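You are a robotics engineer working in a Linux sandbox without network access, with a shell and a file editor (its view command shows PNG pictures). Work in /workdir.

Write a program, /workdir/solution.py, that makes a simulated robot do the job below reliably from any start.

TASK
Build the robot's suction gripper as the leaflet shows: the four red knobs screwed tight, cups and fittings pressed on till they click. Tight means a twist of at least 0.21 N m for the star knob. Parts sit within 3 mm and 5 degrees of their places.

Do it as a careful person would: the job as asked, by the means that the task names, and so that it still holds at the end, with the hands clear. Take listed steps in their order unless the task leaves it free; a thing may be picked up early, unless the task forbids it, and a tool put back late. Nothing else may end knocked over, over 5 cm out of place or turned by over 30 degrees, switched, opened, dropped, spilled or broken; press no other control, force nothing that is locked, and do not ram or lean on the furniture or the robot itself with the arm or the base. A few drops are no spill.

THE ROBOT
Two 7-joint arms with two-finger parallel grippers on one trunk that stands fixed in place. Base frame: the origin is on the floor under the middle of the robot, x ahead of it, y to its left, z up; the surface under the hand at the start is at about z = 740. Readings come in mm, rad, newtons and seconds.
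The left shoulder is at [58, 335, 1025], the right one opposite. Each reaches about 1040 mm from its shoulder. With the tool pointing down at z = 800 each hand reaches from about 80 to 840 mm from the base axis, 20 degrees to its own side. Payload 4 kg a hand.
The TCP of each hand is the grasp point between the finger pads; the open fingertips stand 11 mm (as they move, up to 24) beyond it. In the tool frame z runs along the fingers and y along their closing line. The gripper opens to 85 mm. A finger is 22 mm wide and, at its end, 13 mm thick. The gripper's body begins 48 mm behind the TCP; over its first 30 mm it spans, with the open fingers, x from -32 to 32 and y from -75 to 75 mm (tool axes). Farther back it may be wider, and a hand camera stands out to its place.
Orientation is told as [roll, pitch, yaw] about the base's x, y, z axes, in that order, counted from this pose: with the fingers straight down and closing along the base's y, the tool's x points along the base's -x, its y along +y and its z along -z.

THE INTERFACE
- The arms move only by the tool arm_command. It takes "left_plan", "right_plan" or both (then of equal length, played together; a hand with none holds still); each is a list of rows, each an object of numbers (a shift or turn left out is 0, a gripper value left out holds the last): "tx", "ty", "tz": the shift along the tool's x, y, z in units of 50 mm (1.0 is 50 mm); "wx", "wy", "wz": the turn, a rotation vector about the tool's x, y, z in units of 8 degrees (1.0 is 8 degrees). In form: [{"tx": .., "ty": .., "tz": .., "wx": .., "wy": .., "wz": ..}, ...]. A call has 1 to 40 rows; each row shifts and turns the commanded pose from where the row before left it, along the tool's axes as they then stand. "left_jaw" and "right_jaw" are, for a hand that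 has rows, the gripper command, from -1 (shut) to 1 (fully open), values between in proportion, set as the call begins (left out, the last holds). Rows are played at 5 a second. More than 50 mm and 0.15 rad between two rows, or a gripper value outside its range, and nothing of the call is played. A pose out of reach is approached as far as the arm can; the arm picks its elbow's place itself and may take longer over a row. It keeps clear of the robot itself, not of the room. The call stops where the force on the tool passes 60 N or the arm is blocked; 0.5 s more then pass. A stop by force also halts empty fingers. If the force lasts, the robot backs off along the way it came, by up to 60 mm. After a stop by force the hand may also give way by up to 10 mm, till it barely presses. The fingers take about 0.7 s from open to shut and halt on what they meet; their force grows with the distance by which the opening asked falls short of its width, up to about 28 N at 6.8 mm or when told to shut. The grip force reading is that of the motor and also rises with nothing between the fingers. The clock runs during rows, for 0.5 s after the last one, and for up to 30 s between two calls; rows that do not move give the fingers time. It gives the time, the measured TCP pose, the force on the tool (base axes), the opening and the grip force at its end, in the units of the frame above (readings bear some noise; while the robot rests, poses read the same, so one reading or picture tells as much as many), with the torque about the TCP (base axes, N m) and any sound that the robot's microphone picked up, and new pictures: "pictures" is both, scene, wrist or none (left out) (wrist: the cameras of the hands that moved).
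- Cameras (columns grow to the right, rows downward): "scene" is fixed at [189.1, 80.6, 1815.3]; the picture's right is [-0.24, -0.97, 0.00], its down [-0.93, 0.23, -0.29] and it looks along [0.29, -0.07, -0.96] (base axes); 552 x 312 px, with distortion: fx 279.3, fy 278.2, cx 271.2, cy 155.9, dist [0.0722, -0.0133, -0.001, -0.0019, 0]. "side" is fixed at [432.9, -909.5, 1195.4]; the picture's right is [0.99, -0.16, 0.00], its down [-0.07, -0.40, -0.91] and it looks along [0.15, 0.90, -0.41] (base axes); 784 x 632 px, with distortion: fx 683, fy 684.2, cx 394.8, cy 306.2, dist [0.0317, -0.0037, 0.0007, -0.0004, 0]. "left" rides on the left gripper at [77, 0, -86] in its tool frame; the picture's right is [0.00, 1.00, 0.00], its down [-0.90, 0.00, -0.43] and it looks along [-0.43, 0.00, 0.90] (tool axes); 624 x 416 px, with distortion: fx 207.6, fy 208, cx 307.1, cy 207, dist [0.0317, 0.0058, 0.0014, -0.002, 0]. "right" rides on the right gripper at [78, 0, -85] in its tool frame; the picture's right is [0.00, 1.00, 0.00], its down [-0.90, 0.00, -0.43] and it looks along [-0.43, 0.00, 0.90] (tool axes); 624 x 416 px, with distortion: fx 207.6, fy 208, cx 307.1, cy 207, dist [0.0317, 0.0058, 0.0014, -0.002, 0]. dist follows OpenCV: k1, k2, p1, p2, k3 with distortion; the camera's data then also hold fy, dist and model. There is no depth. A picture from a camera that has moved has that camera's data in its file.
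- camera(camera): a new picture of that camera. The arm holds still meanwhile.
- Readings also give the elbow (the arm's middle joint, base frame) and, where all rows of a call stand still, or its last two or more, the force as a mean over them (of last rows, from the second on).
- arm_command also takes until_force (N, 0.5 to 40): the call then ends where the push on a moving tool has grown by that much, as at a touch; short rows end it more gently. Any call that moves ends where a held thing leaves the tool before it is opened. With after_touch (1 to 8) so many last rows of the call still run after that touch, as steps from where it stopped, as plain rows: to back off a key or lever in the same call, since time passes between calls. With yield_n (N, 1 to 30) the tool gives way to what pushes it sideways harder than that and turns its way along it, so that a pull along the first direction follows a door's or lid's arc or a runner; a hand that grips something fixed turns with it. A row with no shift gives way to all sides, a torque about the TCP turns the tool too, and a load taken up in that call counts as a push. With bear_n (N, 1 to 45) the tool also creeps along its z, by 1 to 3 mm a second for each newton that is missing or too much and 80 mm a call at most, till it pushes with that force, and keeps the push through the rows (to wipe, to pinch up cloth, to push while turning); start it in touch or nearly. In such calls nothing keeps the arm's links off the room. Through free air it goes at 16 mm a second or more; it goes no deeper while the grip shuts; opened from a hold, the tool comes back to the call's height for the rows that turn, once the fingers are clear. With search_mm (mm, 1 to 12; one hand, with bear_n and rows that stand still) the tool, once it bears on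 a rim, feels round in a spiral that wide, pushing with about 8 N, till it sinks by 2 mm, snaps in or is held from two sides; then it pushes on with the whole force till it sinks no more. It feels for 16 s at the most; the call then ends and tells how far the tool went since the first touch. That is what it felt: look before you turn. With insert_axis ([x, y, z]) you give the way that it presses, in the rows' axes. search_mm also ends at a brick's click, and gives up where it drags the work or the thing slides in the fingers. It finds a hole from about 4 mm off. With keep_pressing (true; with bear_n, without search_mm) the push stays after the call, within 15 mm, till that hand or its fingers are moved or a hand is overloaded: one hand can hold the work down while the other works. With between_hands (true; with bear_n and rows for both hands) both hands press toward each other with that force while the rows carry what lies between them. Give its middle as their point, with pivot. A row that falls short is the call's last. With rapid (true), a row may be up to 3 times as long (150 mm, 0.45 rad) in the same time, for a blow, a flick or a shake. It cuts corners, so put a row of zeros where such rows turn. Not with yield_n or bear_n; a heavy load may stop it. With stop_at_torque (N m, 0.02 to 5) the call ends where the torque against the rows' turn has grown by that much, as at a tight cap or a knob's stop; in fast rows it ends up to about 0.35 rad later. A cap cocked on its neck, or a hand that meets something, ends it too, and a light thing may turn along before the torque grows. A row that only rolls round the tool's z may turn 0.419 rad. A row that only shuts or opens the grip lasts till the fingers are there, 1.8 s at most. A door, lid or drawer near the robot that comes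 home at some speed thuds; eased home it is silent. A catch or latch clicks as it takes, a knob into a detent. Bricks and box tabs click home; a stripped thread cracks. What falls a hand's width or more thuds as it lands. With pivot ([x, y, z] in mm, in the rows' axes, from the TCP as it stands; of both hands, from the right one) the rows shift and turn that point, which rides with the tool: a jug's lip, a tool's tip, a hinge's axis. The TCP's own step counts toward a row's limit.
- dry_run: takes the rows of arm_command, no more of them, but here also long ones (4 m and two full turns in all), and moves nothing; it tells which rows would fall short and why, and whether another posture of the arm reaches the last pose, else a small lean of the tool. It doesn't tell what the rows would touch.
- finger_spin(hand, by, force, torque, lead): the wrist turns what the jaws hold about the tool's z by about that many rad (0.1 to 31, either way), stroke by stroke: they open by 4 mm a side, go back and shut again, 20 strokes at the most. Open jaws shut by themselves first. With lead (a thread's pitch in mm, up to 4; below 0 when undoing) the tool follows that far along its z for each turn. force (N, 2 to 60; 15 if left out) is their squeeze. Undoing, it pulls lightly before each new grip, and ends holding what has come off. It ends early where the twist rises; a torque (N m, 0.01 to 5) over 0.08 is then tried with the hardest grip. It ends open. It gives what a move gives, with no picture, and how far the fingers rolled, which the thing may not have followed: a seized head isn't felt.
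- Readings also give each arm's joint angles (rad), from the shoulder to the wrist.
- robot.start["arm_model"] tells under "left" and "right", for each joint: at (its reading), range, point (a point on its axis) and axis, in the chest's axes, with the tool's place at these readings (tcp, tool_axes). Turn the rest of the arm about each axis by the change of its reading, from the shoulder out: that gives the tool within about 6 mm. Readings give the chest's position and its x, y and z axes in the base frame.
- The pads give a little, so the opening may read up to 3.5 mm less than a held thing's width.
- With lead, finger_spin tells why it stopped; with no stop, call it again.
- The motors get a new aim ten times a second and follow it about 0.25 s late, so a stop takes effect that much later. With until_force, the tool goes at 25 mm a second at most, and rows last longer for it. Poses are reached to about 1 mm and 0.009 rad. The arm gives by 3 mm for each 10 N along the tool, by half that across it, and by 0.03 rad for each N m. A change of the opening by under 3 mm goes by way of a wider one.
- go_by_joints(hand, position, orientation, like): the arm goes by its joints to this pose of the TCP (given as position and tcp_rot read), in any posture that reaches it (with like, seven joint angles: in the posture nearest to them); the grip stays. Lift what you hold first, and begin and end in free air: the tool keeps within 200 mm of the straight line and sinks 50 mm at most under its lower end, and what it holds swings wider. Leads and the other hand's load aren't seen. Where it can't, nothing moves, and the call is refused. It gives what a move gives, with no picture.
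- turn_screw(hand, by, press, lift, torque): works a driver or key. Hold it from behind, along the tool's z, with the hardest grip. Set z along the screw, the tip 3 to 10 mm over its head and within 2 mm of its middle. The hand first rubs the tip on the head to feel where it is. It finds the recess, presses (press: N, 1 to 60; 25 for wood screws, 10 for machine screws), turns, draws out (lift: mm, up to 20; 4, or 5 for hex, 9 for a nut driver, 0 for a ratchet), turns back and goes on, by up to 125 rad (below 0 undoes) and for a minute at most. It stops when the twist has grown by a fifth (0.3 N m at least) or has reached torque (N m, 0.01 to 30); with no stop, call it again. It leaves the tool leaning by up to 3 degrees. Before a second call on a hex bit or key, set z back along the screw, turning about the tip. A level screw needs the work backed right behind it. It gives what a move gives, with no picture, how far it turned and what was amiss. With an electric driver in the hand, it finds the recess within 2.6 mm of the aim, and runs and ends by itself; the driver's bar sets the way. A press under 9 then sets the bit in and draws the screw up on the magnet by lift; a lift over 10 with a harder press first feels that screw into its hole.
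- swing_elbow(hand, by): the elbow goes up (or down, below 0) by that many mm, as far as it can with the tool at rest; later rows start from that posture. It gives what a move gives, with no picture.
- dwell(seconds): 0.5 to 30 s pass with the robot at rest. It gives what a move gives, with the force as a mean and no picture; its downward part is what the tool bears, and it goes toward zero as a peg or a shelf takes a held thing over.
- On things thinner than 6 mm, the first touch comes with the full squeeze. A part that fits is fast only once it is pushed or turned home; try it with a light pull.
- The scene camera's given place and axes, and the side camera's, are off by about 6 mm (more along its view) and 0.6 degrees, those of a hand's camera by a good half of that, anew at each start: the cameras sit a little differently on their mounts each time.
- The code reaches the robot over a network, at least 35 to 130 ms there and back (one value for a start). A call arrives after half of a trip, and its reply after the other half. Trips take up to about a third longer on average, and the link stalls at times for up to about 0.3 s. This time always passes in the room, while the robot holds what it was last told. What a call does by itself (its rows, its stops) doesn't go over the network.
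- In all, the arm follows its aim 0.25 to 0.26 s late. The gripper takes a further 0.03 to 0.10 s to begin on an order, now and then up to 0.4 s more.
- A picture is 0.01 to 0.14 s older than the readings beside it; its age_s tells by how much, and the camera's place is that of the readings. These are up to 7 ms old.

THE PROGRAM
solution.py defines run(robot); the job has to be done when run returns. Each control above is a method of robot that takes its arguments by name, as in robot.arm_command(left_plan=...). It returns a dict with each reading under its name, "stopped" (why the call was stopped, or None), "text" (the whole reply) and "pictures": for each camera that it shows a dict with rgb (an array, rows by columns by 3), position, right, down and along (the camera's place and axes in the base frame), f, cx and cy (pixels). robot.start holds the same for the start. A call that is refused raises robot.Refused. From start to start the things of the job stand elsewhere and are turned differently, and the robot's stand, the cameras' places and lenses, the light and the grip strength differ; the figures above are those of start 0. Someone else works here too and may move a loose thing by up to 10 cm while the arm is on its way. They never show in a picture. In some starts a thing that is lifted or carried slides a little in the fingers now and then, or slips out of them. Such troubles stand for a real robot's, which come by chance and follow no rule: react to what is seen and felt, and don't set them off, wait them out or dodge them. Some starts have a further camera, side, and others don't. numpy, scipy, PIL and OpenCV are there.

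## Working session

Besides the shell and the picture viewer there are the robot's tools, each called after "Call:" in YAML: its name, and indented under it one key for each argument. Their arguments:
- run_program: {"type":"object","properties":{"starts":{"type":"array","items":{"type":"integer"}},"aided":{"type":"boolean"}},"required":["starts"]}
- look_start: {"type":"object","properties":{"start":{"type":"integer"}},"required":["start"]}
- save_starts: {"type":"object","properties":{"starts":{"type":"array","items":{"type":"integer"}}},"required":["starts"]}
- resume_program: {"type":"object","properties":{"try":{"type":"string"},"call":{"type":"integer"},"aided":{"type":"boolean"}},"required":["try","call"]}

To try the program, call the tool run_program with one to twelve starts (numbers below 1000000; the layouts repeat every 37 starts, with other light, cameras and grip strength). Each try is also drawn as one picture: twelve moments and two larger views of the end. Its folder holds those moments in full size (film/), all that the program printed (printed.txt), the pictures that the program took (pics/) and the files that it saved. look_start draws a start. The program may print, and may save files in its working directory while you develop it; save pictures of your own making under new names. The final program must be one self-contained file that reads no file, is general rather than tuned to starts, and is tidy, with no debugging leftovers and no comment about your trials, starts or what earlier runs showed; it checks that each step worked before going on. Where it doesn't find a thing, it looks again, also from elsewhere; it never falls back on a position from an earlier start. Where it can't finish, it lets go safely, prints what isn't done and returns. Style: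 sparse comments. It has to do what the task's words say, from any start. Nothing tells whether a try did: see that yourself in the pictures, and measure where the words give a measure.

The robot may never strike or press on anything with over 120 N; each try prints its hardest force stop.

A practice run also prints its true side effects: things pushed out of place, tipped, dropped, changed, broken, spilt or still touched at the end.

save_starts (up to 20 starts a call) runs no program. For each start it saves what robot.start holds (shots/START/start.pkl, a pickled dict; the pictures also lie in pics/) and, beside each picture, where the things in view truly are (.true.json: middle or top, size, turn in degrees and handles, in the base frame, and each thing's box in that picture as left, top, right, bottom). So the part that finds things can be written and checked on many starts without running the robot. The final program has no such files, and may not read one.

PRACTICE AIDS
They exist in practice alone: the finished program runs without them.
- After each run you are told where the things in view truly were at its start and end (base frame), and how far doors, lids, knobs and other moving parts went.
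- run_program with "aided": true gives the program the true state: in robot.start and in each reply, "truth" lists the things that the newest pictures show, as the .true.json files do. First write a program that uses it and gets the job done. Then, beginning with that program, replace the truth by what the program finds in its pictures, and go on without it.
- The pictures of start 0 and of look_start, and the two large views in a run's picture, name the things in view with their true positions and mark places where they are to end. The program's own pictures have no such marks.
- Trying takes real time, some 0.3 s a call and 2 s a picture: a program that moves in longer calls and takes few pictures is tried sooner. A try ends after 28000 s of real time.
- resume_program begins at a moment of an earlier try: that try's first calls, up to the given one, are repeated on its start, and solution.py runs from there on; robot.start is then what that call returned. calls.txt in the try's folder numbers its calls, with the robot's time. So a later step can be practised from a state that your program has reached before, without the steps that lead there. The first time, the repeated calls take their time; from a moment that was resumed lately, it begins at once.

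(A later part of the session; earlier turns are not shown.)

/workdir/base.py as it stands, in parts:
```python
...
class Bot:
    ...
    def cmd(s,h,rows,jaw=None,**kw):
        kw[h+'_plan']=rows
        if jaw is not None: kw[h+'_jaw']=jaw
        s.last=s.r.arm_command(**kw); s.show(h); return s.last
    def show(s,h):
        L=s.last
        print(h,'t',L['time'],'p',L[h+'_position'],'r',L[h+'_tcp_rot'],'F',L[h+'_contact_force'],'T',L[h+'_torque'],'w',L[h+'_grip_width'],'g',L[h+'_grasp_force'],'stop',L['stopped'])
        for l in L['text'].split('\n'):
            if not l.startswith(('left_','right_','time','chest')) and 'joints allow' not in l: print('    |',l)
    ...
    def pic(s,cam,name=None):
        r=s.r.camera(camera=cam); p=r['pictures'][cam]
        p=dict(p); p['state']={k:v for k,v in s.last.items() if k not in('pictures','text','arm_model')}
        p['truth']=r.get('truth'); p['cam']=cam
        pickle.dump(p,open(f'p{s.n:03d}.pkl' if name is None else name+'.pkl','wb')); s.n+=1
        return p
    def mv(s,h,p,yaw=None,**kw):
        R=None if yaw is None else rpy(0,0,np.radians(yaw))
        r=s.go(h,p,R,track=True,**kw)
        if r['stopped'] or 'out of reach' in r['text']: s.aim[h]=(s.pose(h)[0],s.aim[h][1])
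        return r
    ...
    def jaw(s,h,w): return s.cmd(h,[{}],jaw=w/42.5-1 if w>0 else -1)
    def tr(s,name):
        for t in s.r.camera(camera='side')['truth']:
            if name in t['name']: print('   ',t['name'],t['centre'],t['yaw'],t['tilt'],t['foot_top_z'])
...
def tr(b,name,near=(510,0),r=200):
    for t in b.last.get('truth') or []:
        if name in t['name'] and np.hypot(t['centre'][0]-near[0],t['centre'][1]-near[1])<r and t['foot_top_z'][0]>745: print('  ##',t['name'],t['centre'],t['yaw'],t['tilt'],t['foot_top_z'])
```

Call:
resume_program:
  try: "007_start0"
  call: 43
  aided: true

```text
start 0: the program ran to its end; ended at 81 s after 13 calls; force stops 1, the hardest at 60 N; side effects: grip arm1 is still touched; picture: runs/009_start0/film.png
truly, at the start (base frame, mm): gripper boom middle [399.0, 351.0, 755.0], turned 82.0 degrees; gripper boom middle [451.0, 294.0, 755.0], turned -91.0 degrees; gripper boom middle [552.0, 300.0, 755.0], turned -139.0 degrees; gripper boom middle [669.0, 246.0, 755.0], turned -48.0 degrees; star knob middle [459.0, 135.0, 750.0], turned -123.0 degrees; bellows cup middle [510.0, -376.0, 755.0], turned 62.0 degrees; star knob middle [623.0, 20.0, 750.0], turned -128.0 degrees; bellows cup middle [490.0, -166.0, 755.0], turned -5.0 degrees; star knob middle [561.0, 422.0, 750.0], turned -8.0 degrees; bellows cup middle [664.0, -78.0, 755.0], turned -81.0 degrees; star knob middle [639.0, 138.0, 750.0], turned 114.0 degrees; bellows cup middle [586.0, -134.0, 755.0], turned 2.0 degrees; vacuum filter middle [718.0, -283.0, 761.0], turned -155.0 degrees; vacuum ejector middle [405.0, -87.0, 760.0], turned -37.0 degrees; exhaust silencer middle [451.0, -454.0, 759.0], turned 62.0 degrees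; panel sensor middle [440.0, -269.0, 763.0], turned -15.0 degrees
truly, at the end (base frame, mm): gripper boom middle [399.0, 351.0, 755.0], turned 82.0 degrees; gripper boom middle [430.0, 79.0, 817.0], turned 136.0 degrees; gripper boom middle [552.0, 300.0, 755.0], turned -139.0 degrees; gripper boom middle [669.0, 246.0, 755.0], turned -48.0 degrees; star knob middle [459.0, 135.0, 750.0], turned -123.0 degrees; bellows cup middle [510.0, -376.0, 755.0], turned 62.0 degrees; star knob middle [623.0, 20.0, 750.0], turned -128.0 degrees; bellows cup middle [490.0, -166.0, 755.0], turned -5.0 degrees; star knob middle [457.0, 53.0, 832.0], turned -94.0 degrees; bellows cup middle [664.0, -78.0, 755.0], turned -81.0 degrees; star knob middle [639.0, 138.0, 750.0], turned 114.0 degrees; bellows cup middle [586.0, -134.0, 755.0], turned 2.0 degrees; vacuum filter middle [718.0, -283.0, 761.0], turned -155.0 degrees; vacuum ejector middle [405.0, -87.0, 760.0], turned -37.0 degrees; exhaust silencer middle [451.0, -454.0, 759.0], turned 62.0 degrees; panel sensor middle [440.0, -269.0, 763.0], turned -15.0 degrees
row 5 (left hand): the force on the tool changed by as much as was asked; the commanded pose now lies on the row's line, as far along as the tool got
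       err [0.133 0.067 7.2  ] [-0.     0.001 -0.002]
  ## star knob [457.0, 53.0, 833.0] 61.0 0 [823.0, 843.0]
left t 56.4 p [457.9, 53.3, 852.8] r [0.003, 0.002, 1.047] F [-1.5, 2.1, 10.2] T [0.02, 0.12, -0.01] w 28.0 g 27.8 stop None
  ## star knob [457.0, 53.0, 832.0] 61.0 0 [822.0, 842.0]
left t 73.1 p [456.4, 53.2, 852.5] r [-0.019, -0.019, 1.077] F [-2.0, 0.9, 8.4] T [0.07, 0.14, 0.0] w 28.0 g 27.5 stop None
    | the left tool went since the first touch: [-1.3, -0.2, -0.2]
  ## star knob [457.0, 53.0, 832.0] 63.0 1 [822.0, 842.0]
left t 74.8 p [456.8, 53.1, 852.2] r [-0.009, -0.03, 0.377] F [0.5, 0.3, 8.0] T [-0.05, -0.03, 0.0] w 28.0 g 27.7 stop None
  ## star knob [457.0, 53.0, 832.0] 23.0 0 [822.0, 842.0]
left t 76.4 p [456.8, 52.7, 852.0] r [0.007, -0.028, -0.321] F [-0.8, -0.1, 8.4] T [-0.15, 0.0, 0.01] w 28.0 g 27.7 stop None
  ## star knob [457.0, 53.0, 832.0] -16.0 0 [822.0, 842.0]
left t 78.0 p [456.6, 52.6, 851.7] r [0.024, -0.015, -1.019] F [1.1, 0.9, 7.7] T [-0.11, 0.18, -0.02] w 28.0 g 28.0 stop None
  ## star knob [457.0, 53.0, 832.0] -56.0 0 [822.0, 842.0]
left t 80.1 p [449.4, 25.2, 839.3] r [0.033, -0.04, -1.593] F [-7.1, -6.6, 0.5] T [-0.17, 0.12, -0.02] w 0.0 g 20.2 stop stopped in row 5 (left hand): the force on the tool passed its limit at 60 N (the readings are from after the stop); the commanded pose is now the measured one
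    | left hand out of reach, approached as far as the arm can: row 5 (row 5: joint 6, 7 at its end (1 is at the shoulder); short by 0.0 mm and 0.122 rad)
    | stops so far: 1, the hardest at 60 N
    | stopped in row 5 (left hand): the force on the tool passed its limit at 60 N (the readings are from after the stop); the commanded pose is now the measured one
  ## star knob [457.0, 53.0, 832.0] -94.0 0 [822.0, 842.0]
left t 81.1 p [449.1, 24.7, 839.4] r [0.031, -0.04, -1.593] F [-0.9, -1.3, 0.2] T [-0.01, 0.01, 0.01] w 0.0 g 20.4 stop stopped in row 2 (left hand): the force on the tool changed by as much as was asked; the commanded pose now lies on the row's line, as far along as the tool got
    | stops so far: 1, the hardest at 60 N
    | stopped in row 2 (left hand): the force on the tool changed by as much as was asked; the commanded pose now lies on the row's line, as far along as the tool got
  ## star knob [457.0, 53.0, 832.0] -94.0 0 [822.0, 842.0]
```

```bash
cd /workdir; R=$(ls -d runs/* | tail -1); echo $R; cut -c1-350 $R/printed.txt
```

```text
runs/009_start0
left t 50.4 p [455.1, 52.1, 864.6] r [0.002, 0.002, 1.047] F [-0.4, 0.7, 1.2] T [0.0, 0.07, -0.01] w 28.0 g 28.2 stop None
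       err [-2.467 -1.333 -1.4  ] [-0.001  0.    -0.002]
left t 51.4 p [455.0, 50.7, 861.6] r [0.002, 0.002, 1.047] F [0.3, -0.7, 0.9] T [0.03, 0.01, -0.01] w 28.0 g 27.7 stop None
       err [-2.567 -2.733 -1.4  ] [-0.001  0.    -0.002]
left t 52.4 p [455.1, 51.5, 858.4] r [0.004, 0.002, 1.047] F [-1.0, 0.2, -0.2] T [-0.01, -0.02, -0.01] w 28.0 g 28.2 stop None
       err [-2.467 -1.933 -1.6  ] [ 0.     0.002 -0.002]
bias [-2.5   -2.    -1.467]
left t 53.6 p [457.9, 53.8, 857.0] r [0.004, 0.002, 1.049] F [-0.1, 0.6, 1.4] T [-0.01, -0.03, -0.01] w 28.0 g 27.6 stop None
       err [0.333 0.367 0.   ] [ 0.     0.002 -0.   ]
  ## star knob [458.0, 53.0, 836.0] 60.0 0 [826.0, 846.0]
left t 55.2 p [457.7, 53.5, 854.2] r [0.003, 0.002, 1.047] F [-0.8, 0.3, 0.0] T [-0.01, 0.13, 0.0] w 28.0 g 27.4 stop stopped in row 5 (left hand): the force on the tool changed by as much as was asked; the commanded pose now lies on the row's line, as far along as the tool got
    | stopped in row 5 (left hand): the force on the tool changed by as much as was asked; the commanded pose now lies on the row's line, as far along as the tool got
       err [0.133 0.067 7.2  ] [-0.     0.001 -0.002]
  ## star knob [457.0, 53.0, 833.0] 61.0 0 [823.0, 843.0]
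left t 56.4 p [457.9, 53.3, 852.8] r [0.003, 0.002, 1.047] F [-1.5, 2.1, 10.2] T [0.02, 0.12, -0.01] w 28.0 g 27.8 stop None
  ## star knob [457.0, 53.0, 832.0] 61.0 0 [822.0, 842.0]
left t 73.1 p [456.4, 53.2, 852.5] r [-0.019, -0.019, 1.077] F [-2.0, 0.9, 8.4] T [0.07, 0.14, 0.0] w 28.0 g 27.5 stop None
    | the left tool went since the first touch: [-1.3, -0.2, -0.2]
  ## star knob [457.0, 53.0, 832.0] 63.0 1 [822.0, 842.0]
left t 74.8 p [456.8, 53.1, 852.2] r [-0.009, -0.03, 0.377] F [0.5, 0.3, 8.0] T [-0.05, -0.03, 0.0] w 28.0 g 27.7 stop None
  ## star knob [457.0, 53.0, 832.0] 23.0 0 [822.0, 842.0]
left t 76.4 p [456.8, 52.7, 852.0] r [0.007, -0.028, -0.321] F [-0.8, -0.1, 8.4] T [-0.15, 0.0, 0.01] w 28.0 g 27.7 stop None
  ## star knob [457.0, 53.0, 832.0] -16.0 0 [822.0, 842.0]
left t 78.0 p [456.6, 52.6, 851.7] r [0.024, -0.015, -1.019] F [1.1, 0.9, 7.7] T [-0.11, 0.18, -0.02] w 28.0 g 28.0 stop None
  ## star knob [457.0, 53.0, 832.0] -56.0 0 [822.0, 842.0]
left t 80.1 p [449.4, 25.2, 839.3] r [0.033, -0.04, -1.593] F [-7.1, -6.6, 0.5] T [-0.17, 0.12, -0.02] w 0.0 g 20.2 stop stopped in row 5 (left hand): the force on the tool passed its limit at 60 N (the readings are from after the stop); the commanded pose is now the measured one
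    | left hand out of reach, approached as far as the arm can: row 5 (row 5: joint 6, 7 at its end (1 is at the shoulder); short by 0.0 mm and 0.122 rad)
    | stops so far: 1, the hardest at 60 N
    | stopped in row 5 (left hand): the force on the tool passed its limit at 60 N (the readings are from after the stop); the commanded pose is now the measured one
  ## star knob [457.0, 53.0, 832.0] -94.0 0 [822.0, 842.0]
left t 81.1 p [449.1, 24.7, 839.4] r [0.031, -0.04, -1.593] F [-0.9, -1.3, 0.2] T [-0.01, 0.01, 0.01] w 0.0 g 20.4 stop stopped in row 2 (left hand): the force on the tool changed by as much as was asked; the commanded pose now lies on the row's line, as far along as the tool got
    | stops so far: 1, the hardest at 60 N
    | stopped in row 2 (left hand): the force on the tool changed by as much as was asked; the commanded pose now lies on the row's line, as far along as the tool got
  ## star knob [457.0, 53.0, 832.0] -94.0 0 [822.0, 842.0]
```

```bash
cd /workdir; tail -14 runs/009_start0/calls.txt | tr '\n' ';'; cat base.py > solution.py; cat >> solution.py <<'EOF'
def run(robot):
    b=Bot(robot); h='left'; H=np.array([510.,-.2,0]); Z=np.array([0,0,1.])
    print(robot.start['text'][-300:])
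    for k in range(8):
        b.last=robot.finger_spin(hand=h,by=6.28 if k<2 else 20,force=20,torque=0.3,lead=1.0); b.show(h); tr(b,'knob'); b.pic(h)
        print(b.last['left_joint angles'])
        if b.last['stopped']: break
EOF
```

```text
43 45.7 s arm_command;44 50.4 s arm_command;45 51.4 s arm_command;46 52.4 s arm_command;47 53.6 s arm_command;48 55.2 s arm_command;49 56.4 s arm_command;50 73.1 s arm_command;51 74.8 s arm_command;52 76.4 s arm_command;53 78.0 s arm_command;54 80.1 s arm_command;55 81.1 s arm_command;56 81.2 s camera;
```

Call:
resume_program:
  try: "009_start0"
  call: 49
  aided: true

```text
start 0: the program ran to its end; ended at 246 s after 8 calls; force stops 0; side effects: none; picture: runs/010_start0/film.png
truly, at the start (base frame, mm): gripper boom middle [399.0, 351.0, 755.0], turned 82.0 degrees; gripper boom middle [451.0, 294.0, 755.0], turned -91.0 degrees; gripper boom middle [552.0, 300.0, 755.0], turned -139.0 degrees; gripper boom middle [669.0, 246.0, 755.0], turned -48.0 degrees; star knob middle [459.0, 135.0, 750.0], turned -123.0 degrees; bellows cup middle [510.0, -376.0, 755.0], turned 62.0 degrees; star knob middle [623.0, 20.0, 750.0], turned -128.0 degrees; bellows cup middle [490.0, -166.0, 755.0], turned -5.0 degrees; star knob middle [561.0, 422.0, 750.0], turned -8.0 degrees; bellows cup middle [664.0, -78.0, 755.0], turned -81.0 degrees; star knob middle [639.0, 138.0, 750.0], turned 114.0 degrees; bellows cup middle [586.0, -134.0, 755.0], turned 2.0 degrees; vacuum filter middle [718.0, -283.0, 761.0], turned -155.0 degrees; vacuum ejector middle [405.0, -87.0, 760.0], turned -37.0 degrees; exhaust silencer middle [451.0, -454.0, 759.0], turned 62.0 degrees; panel sensor middle [440.0,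 -269.0, 763.0], turned -15.0 degrees
truly, at the end (base frame, mm): gripper boom middle [399.0, 351.0, 755.0], turned 82.0 degrees; gripper boom middle [431.0, 78.0, 815.0], turned 135.0 degrees; gripper boom middle [552.0, 300.0, 755.0], turned -139.0 degrees; gripper boom middle [669.0, 246.0, 755.0], turned -48.0 degrees; star knob middle [459.0, 135.0, 750.0], turned -123.0 degrees; bellows cup middle [510.0, -376.0, 755.0], turned 62.0 degrees; star knob middle [623.0, 20.0, 750.0], turned -128.0 degrees; bellows cup middle [490.0, -166.0, 755.0], turned -5.0 degrees; star knob middle [457.0, 53.0, 826.0], turned 37.0 degrees; bellows cup middle [664.0, -78.0, 755.0], turned -81.0 degrees; star knob middle [639.0, 138.0, 750.0], turned 114.0 degrees; bellows cup middle [586.0, -134.0, 755.0], turned 2.0 degrees; vacuum filter middle [718.0, -283.0, 761.0], turned -155.0 degrees; vacuum ejector middle [405.0, -87.0, 760.0], turned -37.0 degrees; exhaust silencer middle [451.0, -454.0, 759.0], turned 62.0 degrees; panel sensor middle [440.0, -269.0, 763.0], turned -15.0 degrees
ght_grasp_force: 0.1
right_joint angles: [-1.004, 0.286, -0.997, 1.827, 0.262, 1.169, 3.063]
right_elbow: [114.7, -429.2, 1430.4]
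left joints allow a turn about the tool's z of: [2.443, -5.411]
chest position: [-0.2, 0.0, 1024.7]
chest axes: [[1.0, 0.0, 0.0002], [0.0, 1.0, 0.0], [-0.0002, 0.0, 1.0]]
left t 87.6 p [458.0, 52.7, 852.0] r [0.003, -0.005, 1.04] F [0.6, 0.2, 0.3] T [-0.01, -0.03, -0.02] w 42.0 g 0.1 stop None
    | fingers rolled: 6.283
    | strokes: 4
  ## star knob [457.0, 53.0, 831.0] 62.0 0 [821.0, 841.0]
[0.288, 0.696, -0.517, 1.635, 0.414, 0.925, 1.141]
left t 119.9 p [456.7, 52.2, 851.9] r [0.011, -0.004, 1.042] F [-0.1, -0.2, -0.4] T [-0.03, 0.03, 0.01] w 42.0 g 0.1 stop None
    | fingers rolled: 6.283
    | strokes: 4
  ## star knob [457.0, 53.0, 830.0] 62.0 0 [820.0, 840.0]
[0.29, 0.698, -0.517, 1.628, 0.408, 0.935, 1.143]
left t 181.5 p [456.8, 52.8, 849.1] r [0.009, 0.012, -1.054] F [0.2, -0.2, 0.0] T [-0.05, 0.02, 0.01] w 42.0 g 0.1 stop None
    | fingers rolled: 14.661
    | strokes: 6
  ## star knob [457.0, 53.0, 828.0] -54.0 0 [818.0, 838.0]
[0.047, 0.892, -1.021, 1.628, 0.838, 1.126, 2.897]
left t 245.8 p [457.3, 53.4, 848.3] r [0.012, -0.021, 1.438] F [-0.7, -0.1, -0.1] T [-0.02, 0.03, -0.02] w 41.6 g 0.0 stop the twist at the wrist rose to the torque asked for
    | fingers rolled: 10.978
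    | strokes: 6
    | stopped: the twist at the wrist rose to the torque asked for
  ## star knob [457.0, 53.0, 826.0] 37.0 0 [816.0, 836.0]
[0.361, 0.686, -0.407, 1.625, 0.333, 0.922, 0.81]
```

```bash
cd /workdir; R=$(ls -d runs/* | tail -1); echo $R; cut -c1-350 $R/printed.txt
```

```text
runs/010_start0
ght_grasp_force: 0.1
right_joint angles: [-1.004, 0.286, -0.997, 1.827, 0.262, 1.169, 3.063]
right_elbow: [114.7, -429.2, 1430.4]
left joints allow a turn about the tool's z of: [2.443, -5.411]
chest position: [-0.2, 0.0, 1024.7]
chest axes: [[1.0, 0.0, 0.0002], [0.0, 1.0, 0.0], [-0.0002, 0.0, 1.0]]
left t 87.6 p [458.0, 52.7, 852.0] r [0.003, -0.005, 1.04] F [0.6, 0.2, 0.3] T [-0.01, -0.03, -0.02] w 42.0 g 0.1 stop None
    | fingers rolled: 6.283
    | strokes: 4
  ## star knob [457.0, 53.0, 831.0] 62.0 0 [821.0, 841.0]
[0.288, 0.696, -0.517, 1.635, 0.414, 0.925, 1.141]
left t 119.9 p [456.7, 52.2, 851.9] r [0.011, -0.004, 1.042] F [-0.1, -0.2, -0.4] T [-0.03, 0.03, 0.01] w 42.0 g 0.1 stop None
    | fingers rolled: 6.283
    | strokes: 4
  ## star knob [457.0, 53.0, 830.0] 62.0 0 [820.0, 840.0]
[0.29, 0.698, -0.517, 1.628, 0.408, 0.935, 1.143]
left t 181.5 p [456.8, 52.8, 849.1] r [0.009, 0.012, -1.054] F [0.2, -0.2, 0.0] T [-0.05, 0.02, 0.01] w 42.0 g 0.1 stop None
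    | fingers rolled: 14.661
    | strokes: 6
  ## star knob [457.0, 53.0, 828.0] -54.0 0 [818.0, 838.0]
[0.047, 0.892, -1.021, 1.628, 0.838, 1.126, 2.897]
left t 245.8 p [457.3, 53.4, 848.3] r [0.012, -0.021, 1.438] F [-0.7, -0.1, -0.1] T [-0.02, 0.03, -0.02] w 41.6 g 0.0 stop the twist at the wrist rose to the torque asked for
    | fingers rolled: 10.978
    | strokes: 6
    | stopped: the twist at the wrist rose to the torque asked for
  ## star knob [457.0, 53.0, 826.0] 37.0 0 [816.0, 836.0]
[0.361, 0.686, -0.407, 1.625, 0.333, 0.922, 0.81]
```

```bash
cd /workdir; tail -9 runs/010_start0/calls.txt | tr '\n' ';'; cat base.py > solution.py; cat >> solution.py <<'EOF'
def run(robot):
    b=Bot(robot); h='left'; H=np.array([510.,-.2,0]); Z=np.array([0,0,1.])
    b.mv(h,b.aim[h][0],82)
    b.jaw(h,0)
    for k in range(30):
        b.cmd(h,[{'wz':.2 if k<15 else .6}]+[{}]*3); tr(b,'knob')
EOF
```

```text
49 56.2 s arm_command;50 87.6 s finger_spin;51 87.7 s camera;52 119.9 s finger_spin;53 120.0 s camera;54 181.5 s finger_spin;55 181.6 s camera;56 245.8 s finger_spin;57 245.9 s camera;
```

Call:
resume_program:
  try: "010_start0"
  call: 57
  aided: true

```text
start 0: the program ran to its end; ended at 291 s after 32 calls; force stops 0; side effects: grip knob2 is still touched; picture: runs/011_start0/film.png
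truly, at the start (base frame, mm): gripper boom middle [399.0, 351.0, 755.0], turned 82.0 degrees; gripper boom middle [451.0, 294.0, 755.0], turned -91.0 degrees; gripper boom middle [552.0, 300.0, 755.0], turned -139.0 degrees; gripper boom middle [669.0, 246.0, 755.0], turned -48.0 degrees; star knob middle [459.0, 135.0, 750.0], turned -123.0 degrees; bellows cup middle [510.0, -376.0, 755.0], turned 62.0 degrees; star knob middle [623.0, 20.0, 750.0], turned -128.0 degrees; bellows cup middle [490.0, -166.0, 755.0], turned -5.0 degrees; star knob middle [561.0, 422.0, 750.0], turned -8.0 degrees; bellows cup middle [664.0, -78.0, 755.0], turned -81.0 degrees; star knob middle [639.0, 138.0, 750.0], turned 114.0 degrees; bellows cup middle [586.0, -134.0, 755.0], turned 2.0 degrees; vacuum filter middle [718.0, -283.0, 761.0], turned -155.0 degrees; vacuum ejector middle [405.0, -87.0, 760.0], turned -37.0 degrees; exhaust silencer middle [451.0, -454.0, 759.0], turned 62.0 degrees; panel sensor middle [440.0, -269.0, 763.0], turned -15.0 degrees
truly, at the end (base frame, mm): gripper boom middle [399.0, 351.0, 755.0], turned 82.0 degrees; gripper boom middle [431.0, 78.0, 815.0], turned 135.0 degrees; gripper boom middle [552.0, 300.0, 755.0], turned -139.0 degrees; gripper boom middle [669.0, 246.0, 755.0], turned -48.0 degrees; star knob middle [459.0, 135.0, 750.0], turned -123.0 degrees; bellows cup middle [510.0, -376.0, 755.0], turned 62.0 degrees; star knob middle [623.0, 20.0, 750.0], turned -128.0 degrees; bellows cup middle [490.0, -166.0, 755.0], turned -5.0 degrees; star knob middle [457.0, 53.0, 826.0], turned 22.0 degrees; bellows cup middle [664.0, -78.0, 755.0], turned -81.0 degrees; star knob middle [639.0, 138.0, 750.0], turned 114.0 degrees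; bellows cup middle [586.0, -134.0, 755.0], turned 2.0 degrees; vacuum filter middle [718.0, -283.0, 761.0], turned -155.0 degrees; vacuum ejector middle [405.0, -87.0, 760.0], turned -37.0 degrees; exhaust silencer middle [451.0, -454.0, 759.0], turned 62.0 degrees; panel sensor middle [440.0, -269.0, 763.0], turned -15.0 degrees
 0.846] F [-7.3, 1.7, 2.0] T [-0.01, 0.01, 0.08] w 27.3 g 28.0 stop None
  ## star knob [457.0, 53.0, 826.0] 29.0 0 [816.0, 836.0]
left t 274.2 p [456.4, 52.0, 850.8] r [0.007, 0.003, 0.766] F [-6.8, 3.3, 1.9] T [-0.09, -0.09, 0.18] w 26.8 g 28.1 stop None
  ## star knob [457.0, 53.0, 826.0] 29.0 0 [816.0, 836.0]
left t 275.6 p [456.2, 52.1, 850.8] r [0.004, 0.0, 0.686] F [-7.1, 3.9, 2.5] T [-0.1, 0.07, 0.35] w 27.4 g 27.5 stop None
  ## star knob [457.0, 53.0, 826.0] 28.0 0 [816.0, 836.0]
left t 277.0 p [456.3, 52.2, 850.8] r [0.007, 0.002, 0.605] F [-6.8, 4.3, 2.8] T [-0.12, 0.07, 0.43] w 27.5 g 27.5 stop None
  ## star knob [457.0, 53.0, 826.0] 25.0 0 [816.0, 836.0]
left t 278.4 p [456.9, 52.7, 850.9] r [0.007, 0.001, 0.517] F [-3.5, 1.9, 0.2] T [-0.06, -0.07, 0.22] w 27.5 g 28.2 stop None
  ## star knob [457.0, 53.0, 826.0] 24.0 0 [816.0, 836.0]
left t 279.8 p [456.8, 52.7, 851.0] r [0.003, 0.0, 0.435] F [-3.5, 3.0, 0.3] T [0.02, 0.11, 0.26] w 28.3 g 27.9 stop None
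  ## star knob [457.0, 53.0, 826.0] 24.0 0 [816.0, 836.0]
left t 281.2 p [457.3, 52.9, 851.0] r [0.005, 0.0, 0.351] F [-3.6, 1.6, 0.7] T [0.21, 0.13, 0.23] w 28.3 g 27.8 stop None
  ## star knob [457.0, 53.0, 826.0] 24.0 0 [816.0, 836.0]
left t 282.6 p [457.2, 52.9, 851.0] r [0.002, 0.002, 0.264] F [-2.0, 1.8, -0.4] T [0.2, 0.07, 0.17] w 27.8 g 27.6 stop None
  ## star knob [457.0, 53.0, 826.0] 23.0 0 [816.0, 836.0]
left t 283.9 p [457.5, 53.0, 851.3] r [0.004, -0.002, 0.184] F [-2.5, 3.1, 1.7] T [-0.11, -0.06, 0.13] w 27.0 g 27.5 stop None
  ## star knob [457.0, 53.0, 826.0] 23.0 0 [816.0, 836.0]
left t 285.3 p [458.4, 53.2, 851.0] r [0.0, -0.004, 0.101] F [0.5, 3.4, 2.1] T [-0.15, 0.02, 0.31] w 27.0 g 28.1 stop None
  ## star knob [457.0, 53.0, 826.0] 23.0 0 [816.0, 836.0]
left t 286.7 p [457.6, 52.7, 850.9] r [0.007, 0.002, 0.017] F [0.2, 3.4, 4.8] T [-0.04, 0.01, 0.39] w 27.5 g 27.5 stop None
  ## star knob [457.0, 53.0, 826.0] 23.0 0 [816.0, 836.0]
left t 288.1 p [456.5, 52.7, 850.8] r [0.009, 0.004, -0.07] F [-0.9, 5.1, 4.5] T [0.15, -0.03, 0.38] w 28.2 g 27.8 stop None
  ## star knob [457.0, 53.0, 826.0] 22.0 0 [816.0, 836.0]
left t 289.5 p [456.2, 52.8, 850.8] r [0.007, 0.0, -0.154] F [-1.6, 4.3, 3.7] T [0.2, -0.03, 0.25] w 28.2 g 27.5 stop None
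  ## star knob [457.0, 53.0, 826.0] 22.0 0 [816.0, 836.0]
left t 290.9 p [456.7, 52.8, 850.9] r [0.005, 0.003, -0.243] F [-1.5, 4.2, 4.4] T [-0.03, 0.06, 0.27] w 27.6 g 27.6 stop None
  ## star knob [457.0, 53.0, 826.0] 22.0 0 [816.0, 836.0]
```

```bash
cd /workdir; R=$(ls -d runs/* | tail -1); echo $R; cut -c1-350 $R/printed.txt
```

```text
runs/011_start0
left t 247.4 p [456.9, 51.7, 849.1] r [0.002, -0.001, 1.428] F [-0.1, 1.8, -0.3] T [0.02, 0.01, 0.01] w 41.4 g 0.1 stop None
       err [-0.1  0.1  0. ] [ 0.001  0.002 -0.003]
left t 248.5 p [456.7, 51.7, 849.2] r [0.002, -0.001, 1.428] F [0.0, 0.3, -0.3] T [-0.06, -0.14, -0.02] w 27.1 g 27.2 stop None
left t 249.9 p [456.7, 51.7, 849.2] r [0.002, 0.0, 1.407] F [-0.1, 0.0, -1.4] T [-0.07, -0.18, 0.18] w 27.1 g 27.8 stop None
  ## star knob [457.0, 53.0, 826.0] 36.0 0 [816.0, 836.0]
left t 251.3 p [456.7, 51.8, 849.2] r [0.0, 0.0, 1.38] F [0.3, -0.6, 0.6] T [-0.01, -0.01, 0.3] w 27.1 g 27.9 stop None
  ## star knob [457.0, 53.0, 826.0] 36.0 0 [816.0, 836.0]
left t 252.7 p [456.7, 51.8, 849.2] r [0.0, 0.0, 1.356] F [0.4, -0.2, 0.3] T [-0.04, -0.03, 0.3] w 27.1 g 27.8 stop None
  ## star knob [457.0, 53.0, 826.0] 35.0 0 [816.0, 836.0]
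left t 254.1 p [456.6, 51.8, 849.2] r [0.0, 0.0, 1.328] F [0.7, -0.9, 0.6] T [0.02, 0.08, 0.29] w 27.1 g 27.6 stop None
  ## star knob [457.0, 53.0, 826.0] 34.0 0 [816.0, 836.0]
left t 255.5 p [456.6, 51.6, 849.2] r [0.002, -0.003, 1.3] F [0.5, 4.4, 1.5] T [0.12, 0.04, 0.24] w 27.1 g 27.8 stop None
  ## star knob [457.0, 53.0, 826.0] 33.0 0 [816.0, 836.0]
left t 256.8 p [456.5, 51.4, 849.2] r [0.002, -0.004, 1.271] F [-0.1, 0.5, 0.6] T [-0.07, -0.2, 0.21] w 27.6 g 27.3 stop None
  ## star knob [457.0, 53.0, 826.0] 33.0 0 [816.0, 836.0]
left t 259.0 p [456.5, 51.5, 849.2] r [0.002, -0.002, 1.238] F [0.9, -0.7, -1.7] T [0.02, 0.12, 0.2] w 27.6 g 27.5 stop None
  ## star knob [457.0, 53.0, 826.0] 32.0 0 [816.0, 836.0]
left t 260.4 p [456.7, 51.5, 849.3] r [0.01, -0.003, 1.217] F [-2.0, 0.1, -0.9] T [0.05, 0.21, 0.19] w 27.6 g 28.2 stop None
  ## star knob [457.0, 53.0, 826.0] 32.0 0 [816.0, 836.0]
left t 261.8 p [456.5, 51.5, 849.2] r [0.002, -0.003, 1.185] F [-3.7, 1.5, -0.7] T [0.04, 0.04, 0.19] w 27.6 g 27.8 stop None
  ## star knob [457.0, 53.0, 826.0] 31.0 0 [816.0, 836.0]
left t 263.2 p [456.4, 51.5, 849.4] r [0.002, -0.002, 1.155] F [-4.0, 1.9, 0.1] T [-0.11, -0.12, 0.3] w 28.2 g 27.9 stop None
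  ## star knob [457.0, 53.0, 826.0] 31.0 0 [816.0, 836.0]
left t 264.6 p [456.3, 51.4, 849.5] r [0.002, -0.002, 1.133] F [-3.3, -0.2, -0.6] T [0.02, 0.13, 0.3] w 28.2 g 27.6 stop None
  ## star knob [457.0, 53.0, 826.0] 31.0 0 [816.0, 836.0]
left t 265.9 p [456.2, 51.4, 849.6] r [0.004, -0.002, 1.103] F [-4.6, 1.0, -1.1] T [0.11, 0.13, 0.22] w 28.2 g 27.1 stop None
  ## star knob [457.0, 53.0, 826.0] 30.0 0 [816.0, 836.0]
left t 267.3 p [456.2, 51.4, 849.7] r [0.005, 0.0, 1.078] F [-3.8, 1.4, 0.4] T [0.0, 0.0, 0.26] w 28.2 g 27.7 stop None
  ## star knob [457.0, 53.0, 826.0] 30.0 0 [816.0, 836.0]
left t 268.7 p [456.1, 51.3, 850.0] r [0.005, 0.0, 1.046] F [-4.1, 2.1, 0.1] T [-0.13, -0.06, 0.25] w 28.2 g 27.8 stop None
  ## star knob [457.0, 53.0, 826.0] 30.0 0 [816.0, 836.0]
left t 270.1 p [456.1, 51.4, 850.1] r [0.005, 0.002, 1.021] F [-3.9, 0.5, 0.1] T [0.06, 0.08, 0.25] w 28.2 g 28.1 stop None
  ## star knob [457.0, 53.0, 826.0] 29.0 0 [816.0, 836.0]
left t 271.5 p [455.9, 51.4, 850.8] r [0.005, 0.002, 0.93] F [-5.7, 1.0, 1.0] T [0.04, 0.23, 0.14] w 27.3 g 27.8 stop None
  ## star knob [457.0, 53.0, 826.0] 29.0 0 [816.0, 836.0]
left t 272.9 p [455.8, 51.5, 851.0] r [0.004, 0.003, 0.846] F [-7.3, 1.7, 2.0] T [-0.01, 0.01, 0.08] w 27.3 g 28.0 stop None
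  ## star knob [457.0, 53.0, 826.0] 29.0 0 [816.0, 836.0]
left t 274.2 p [456.4, 52.0, 850.8] r [0.007, 0.003, 0.766] F [-6.8, 3.3, 1.9] T [-0.09, -0.09, 0.18] w 26.8 g 28.1 stop None
  ## star knob [457.0, 53.0, 826.0] 29.0 0 [816.0, 836.0]
left t 275.6 p [456.2, 52.1, 850.8] r [0.004, 0.0, 0.686] F [-7.1, 3.9, 2.5] T [-0.1, 0.07, 0.35] w 27.4 g 27.5 stop None
  ## star knob [457.0, 53.0, 826.0] 28.0 0 [816.0, 836.0]
left t 277.0 p [456.3, 52.2, 850.8] r [0.007, 0.002, 0.605] F [-6.8, 4.3, 2.8] T [-0.12, 0.07, 0.43] w 27.5 g 27.5 stop None
  ## star knob [457.0, 53.0, 826.0] 25.0 0 [816.0, 836.0]
left t 278.4 p [456.9, 52.7, 850.9] r [0.007, 0.001, 0.517] F [-3.5, 1.9, 0.2] T [-0.06, -0.07, 0.22] w 27.5 g 28.2 stop None
  ## star knob [457.0, 53.0, 826.0] 24.0 0 [816.0, 836.0]
left t 279.8 p [456.8, 52.7, 851.0] r [0.003, 0.0, 0.435] F [-3.5, 3.0, 0.3] T [0.02, 0.11, 0.26] w 28.3 g 27.9 stop None
  ## star knob [457.0, 53.0, 826.0] 24.0 0 [816.0, 836.0]
left t 281.2 p [457.3, 52.9, 851.0] r [0.005, 0.0, 0.351] F [-3.6, 1.6, 0.7] T [0.21, 0.13, 0.23] w 28.3 g 27.8 stop None
  ## star knob [457.0, 53.0, 826.0] 24.0 0 [816.0, 836.0]
left t 282.6 p [457.2, 52.9, 851.0] r [0.002, 0.002, 0.264] F [-2.0, 1.8, -0.4] T [0.2, 0.07, 0.17] w 27.8 g 27.6 stop None
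  ## star knob [457.0, 53.0, 826.0] 23.0 0 [816.0, 836.0]
left t 283.9 p [457.5, 53.0, 851.3] r [0.004, -0.002, 0.184] F [-2.5, 3.1, 1.7] T [-0.11, -0.06, 0.13] w 27.0 g 27.5 stop None
  ## star knob [457.0, 53.0, 826.0] 23.0 0 [816.0, 836.0]
left t 285.3 p [458.4, 53.2, 851.0] r [0.0, -0.004, 0.101] F [0.5, 3.4, 2.1] T [-0.15, 0.02, 0.31] w 27.0 g 28.1 stop None
  ## star knob [457.0, 53.0, 826.0] 23.0 0 [816.0, 836.0]
left t 286.7 p [457.6, 52.7, 850.9] r [0.007, 0.002, 0.017] F [0.2, 3.4, 4.8] T [-0.04, 0.01, 0.39] w 27.5 g 27.5 stop None
  ## star knob [457.0, 53.0, 826.0] 23.0 0 [816.0, 836.0]
left t 288.1 p [456.5, 52.7, 850.8] r [0.009, 0.004, -0.07] F [-0.9, 5.1, 4.5] T [0.15, -0.03, 0.38] w 28.2 g 27.8 stop None
  ## star knob [457.0, 53.0, 826.0] 22.0 0 [816.0, 836.0]
left t 289.5 p [456.2, 52.8, 850.8] r [0.007, 0.0, -0.154] F [-1.6, 4.3, 3.7] T [0.2, -0.03, 0.25] w 28.2 g 27.5 stop None
  ## star knob [457.0, 53.0, 826.0] 22.0 0 [816.0, 836.0]
left t 290.9 p [456.7, 52.8, 850.9] r [0.005, 0.003, -0.243] F [-1.5, 4.2, 4.4] T [-0.03, 0.06, 0.27] w 27.6 g 27.6 stop None
  ## star knob [457.0, 53.0, 826.0] 22.0 0 [816.0, 836.0]
```

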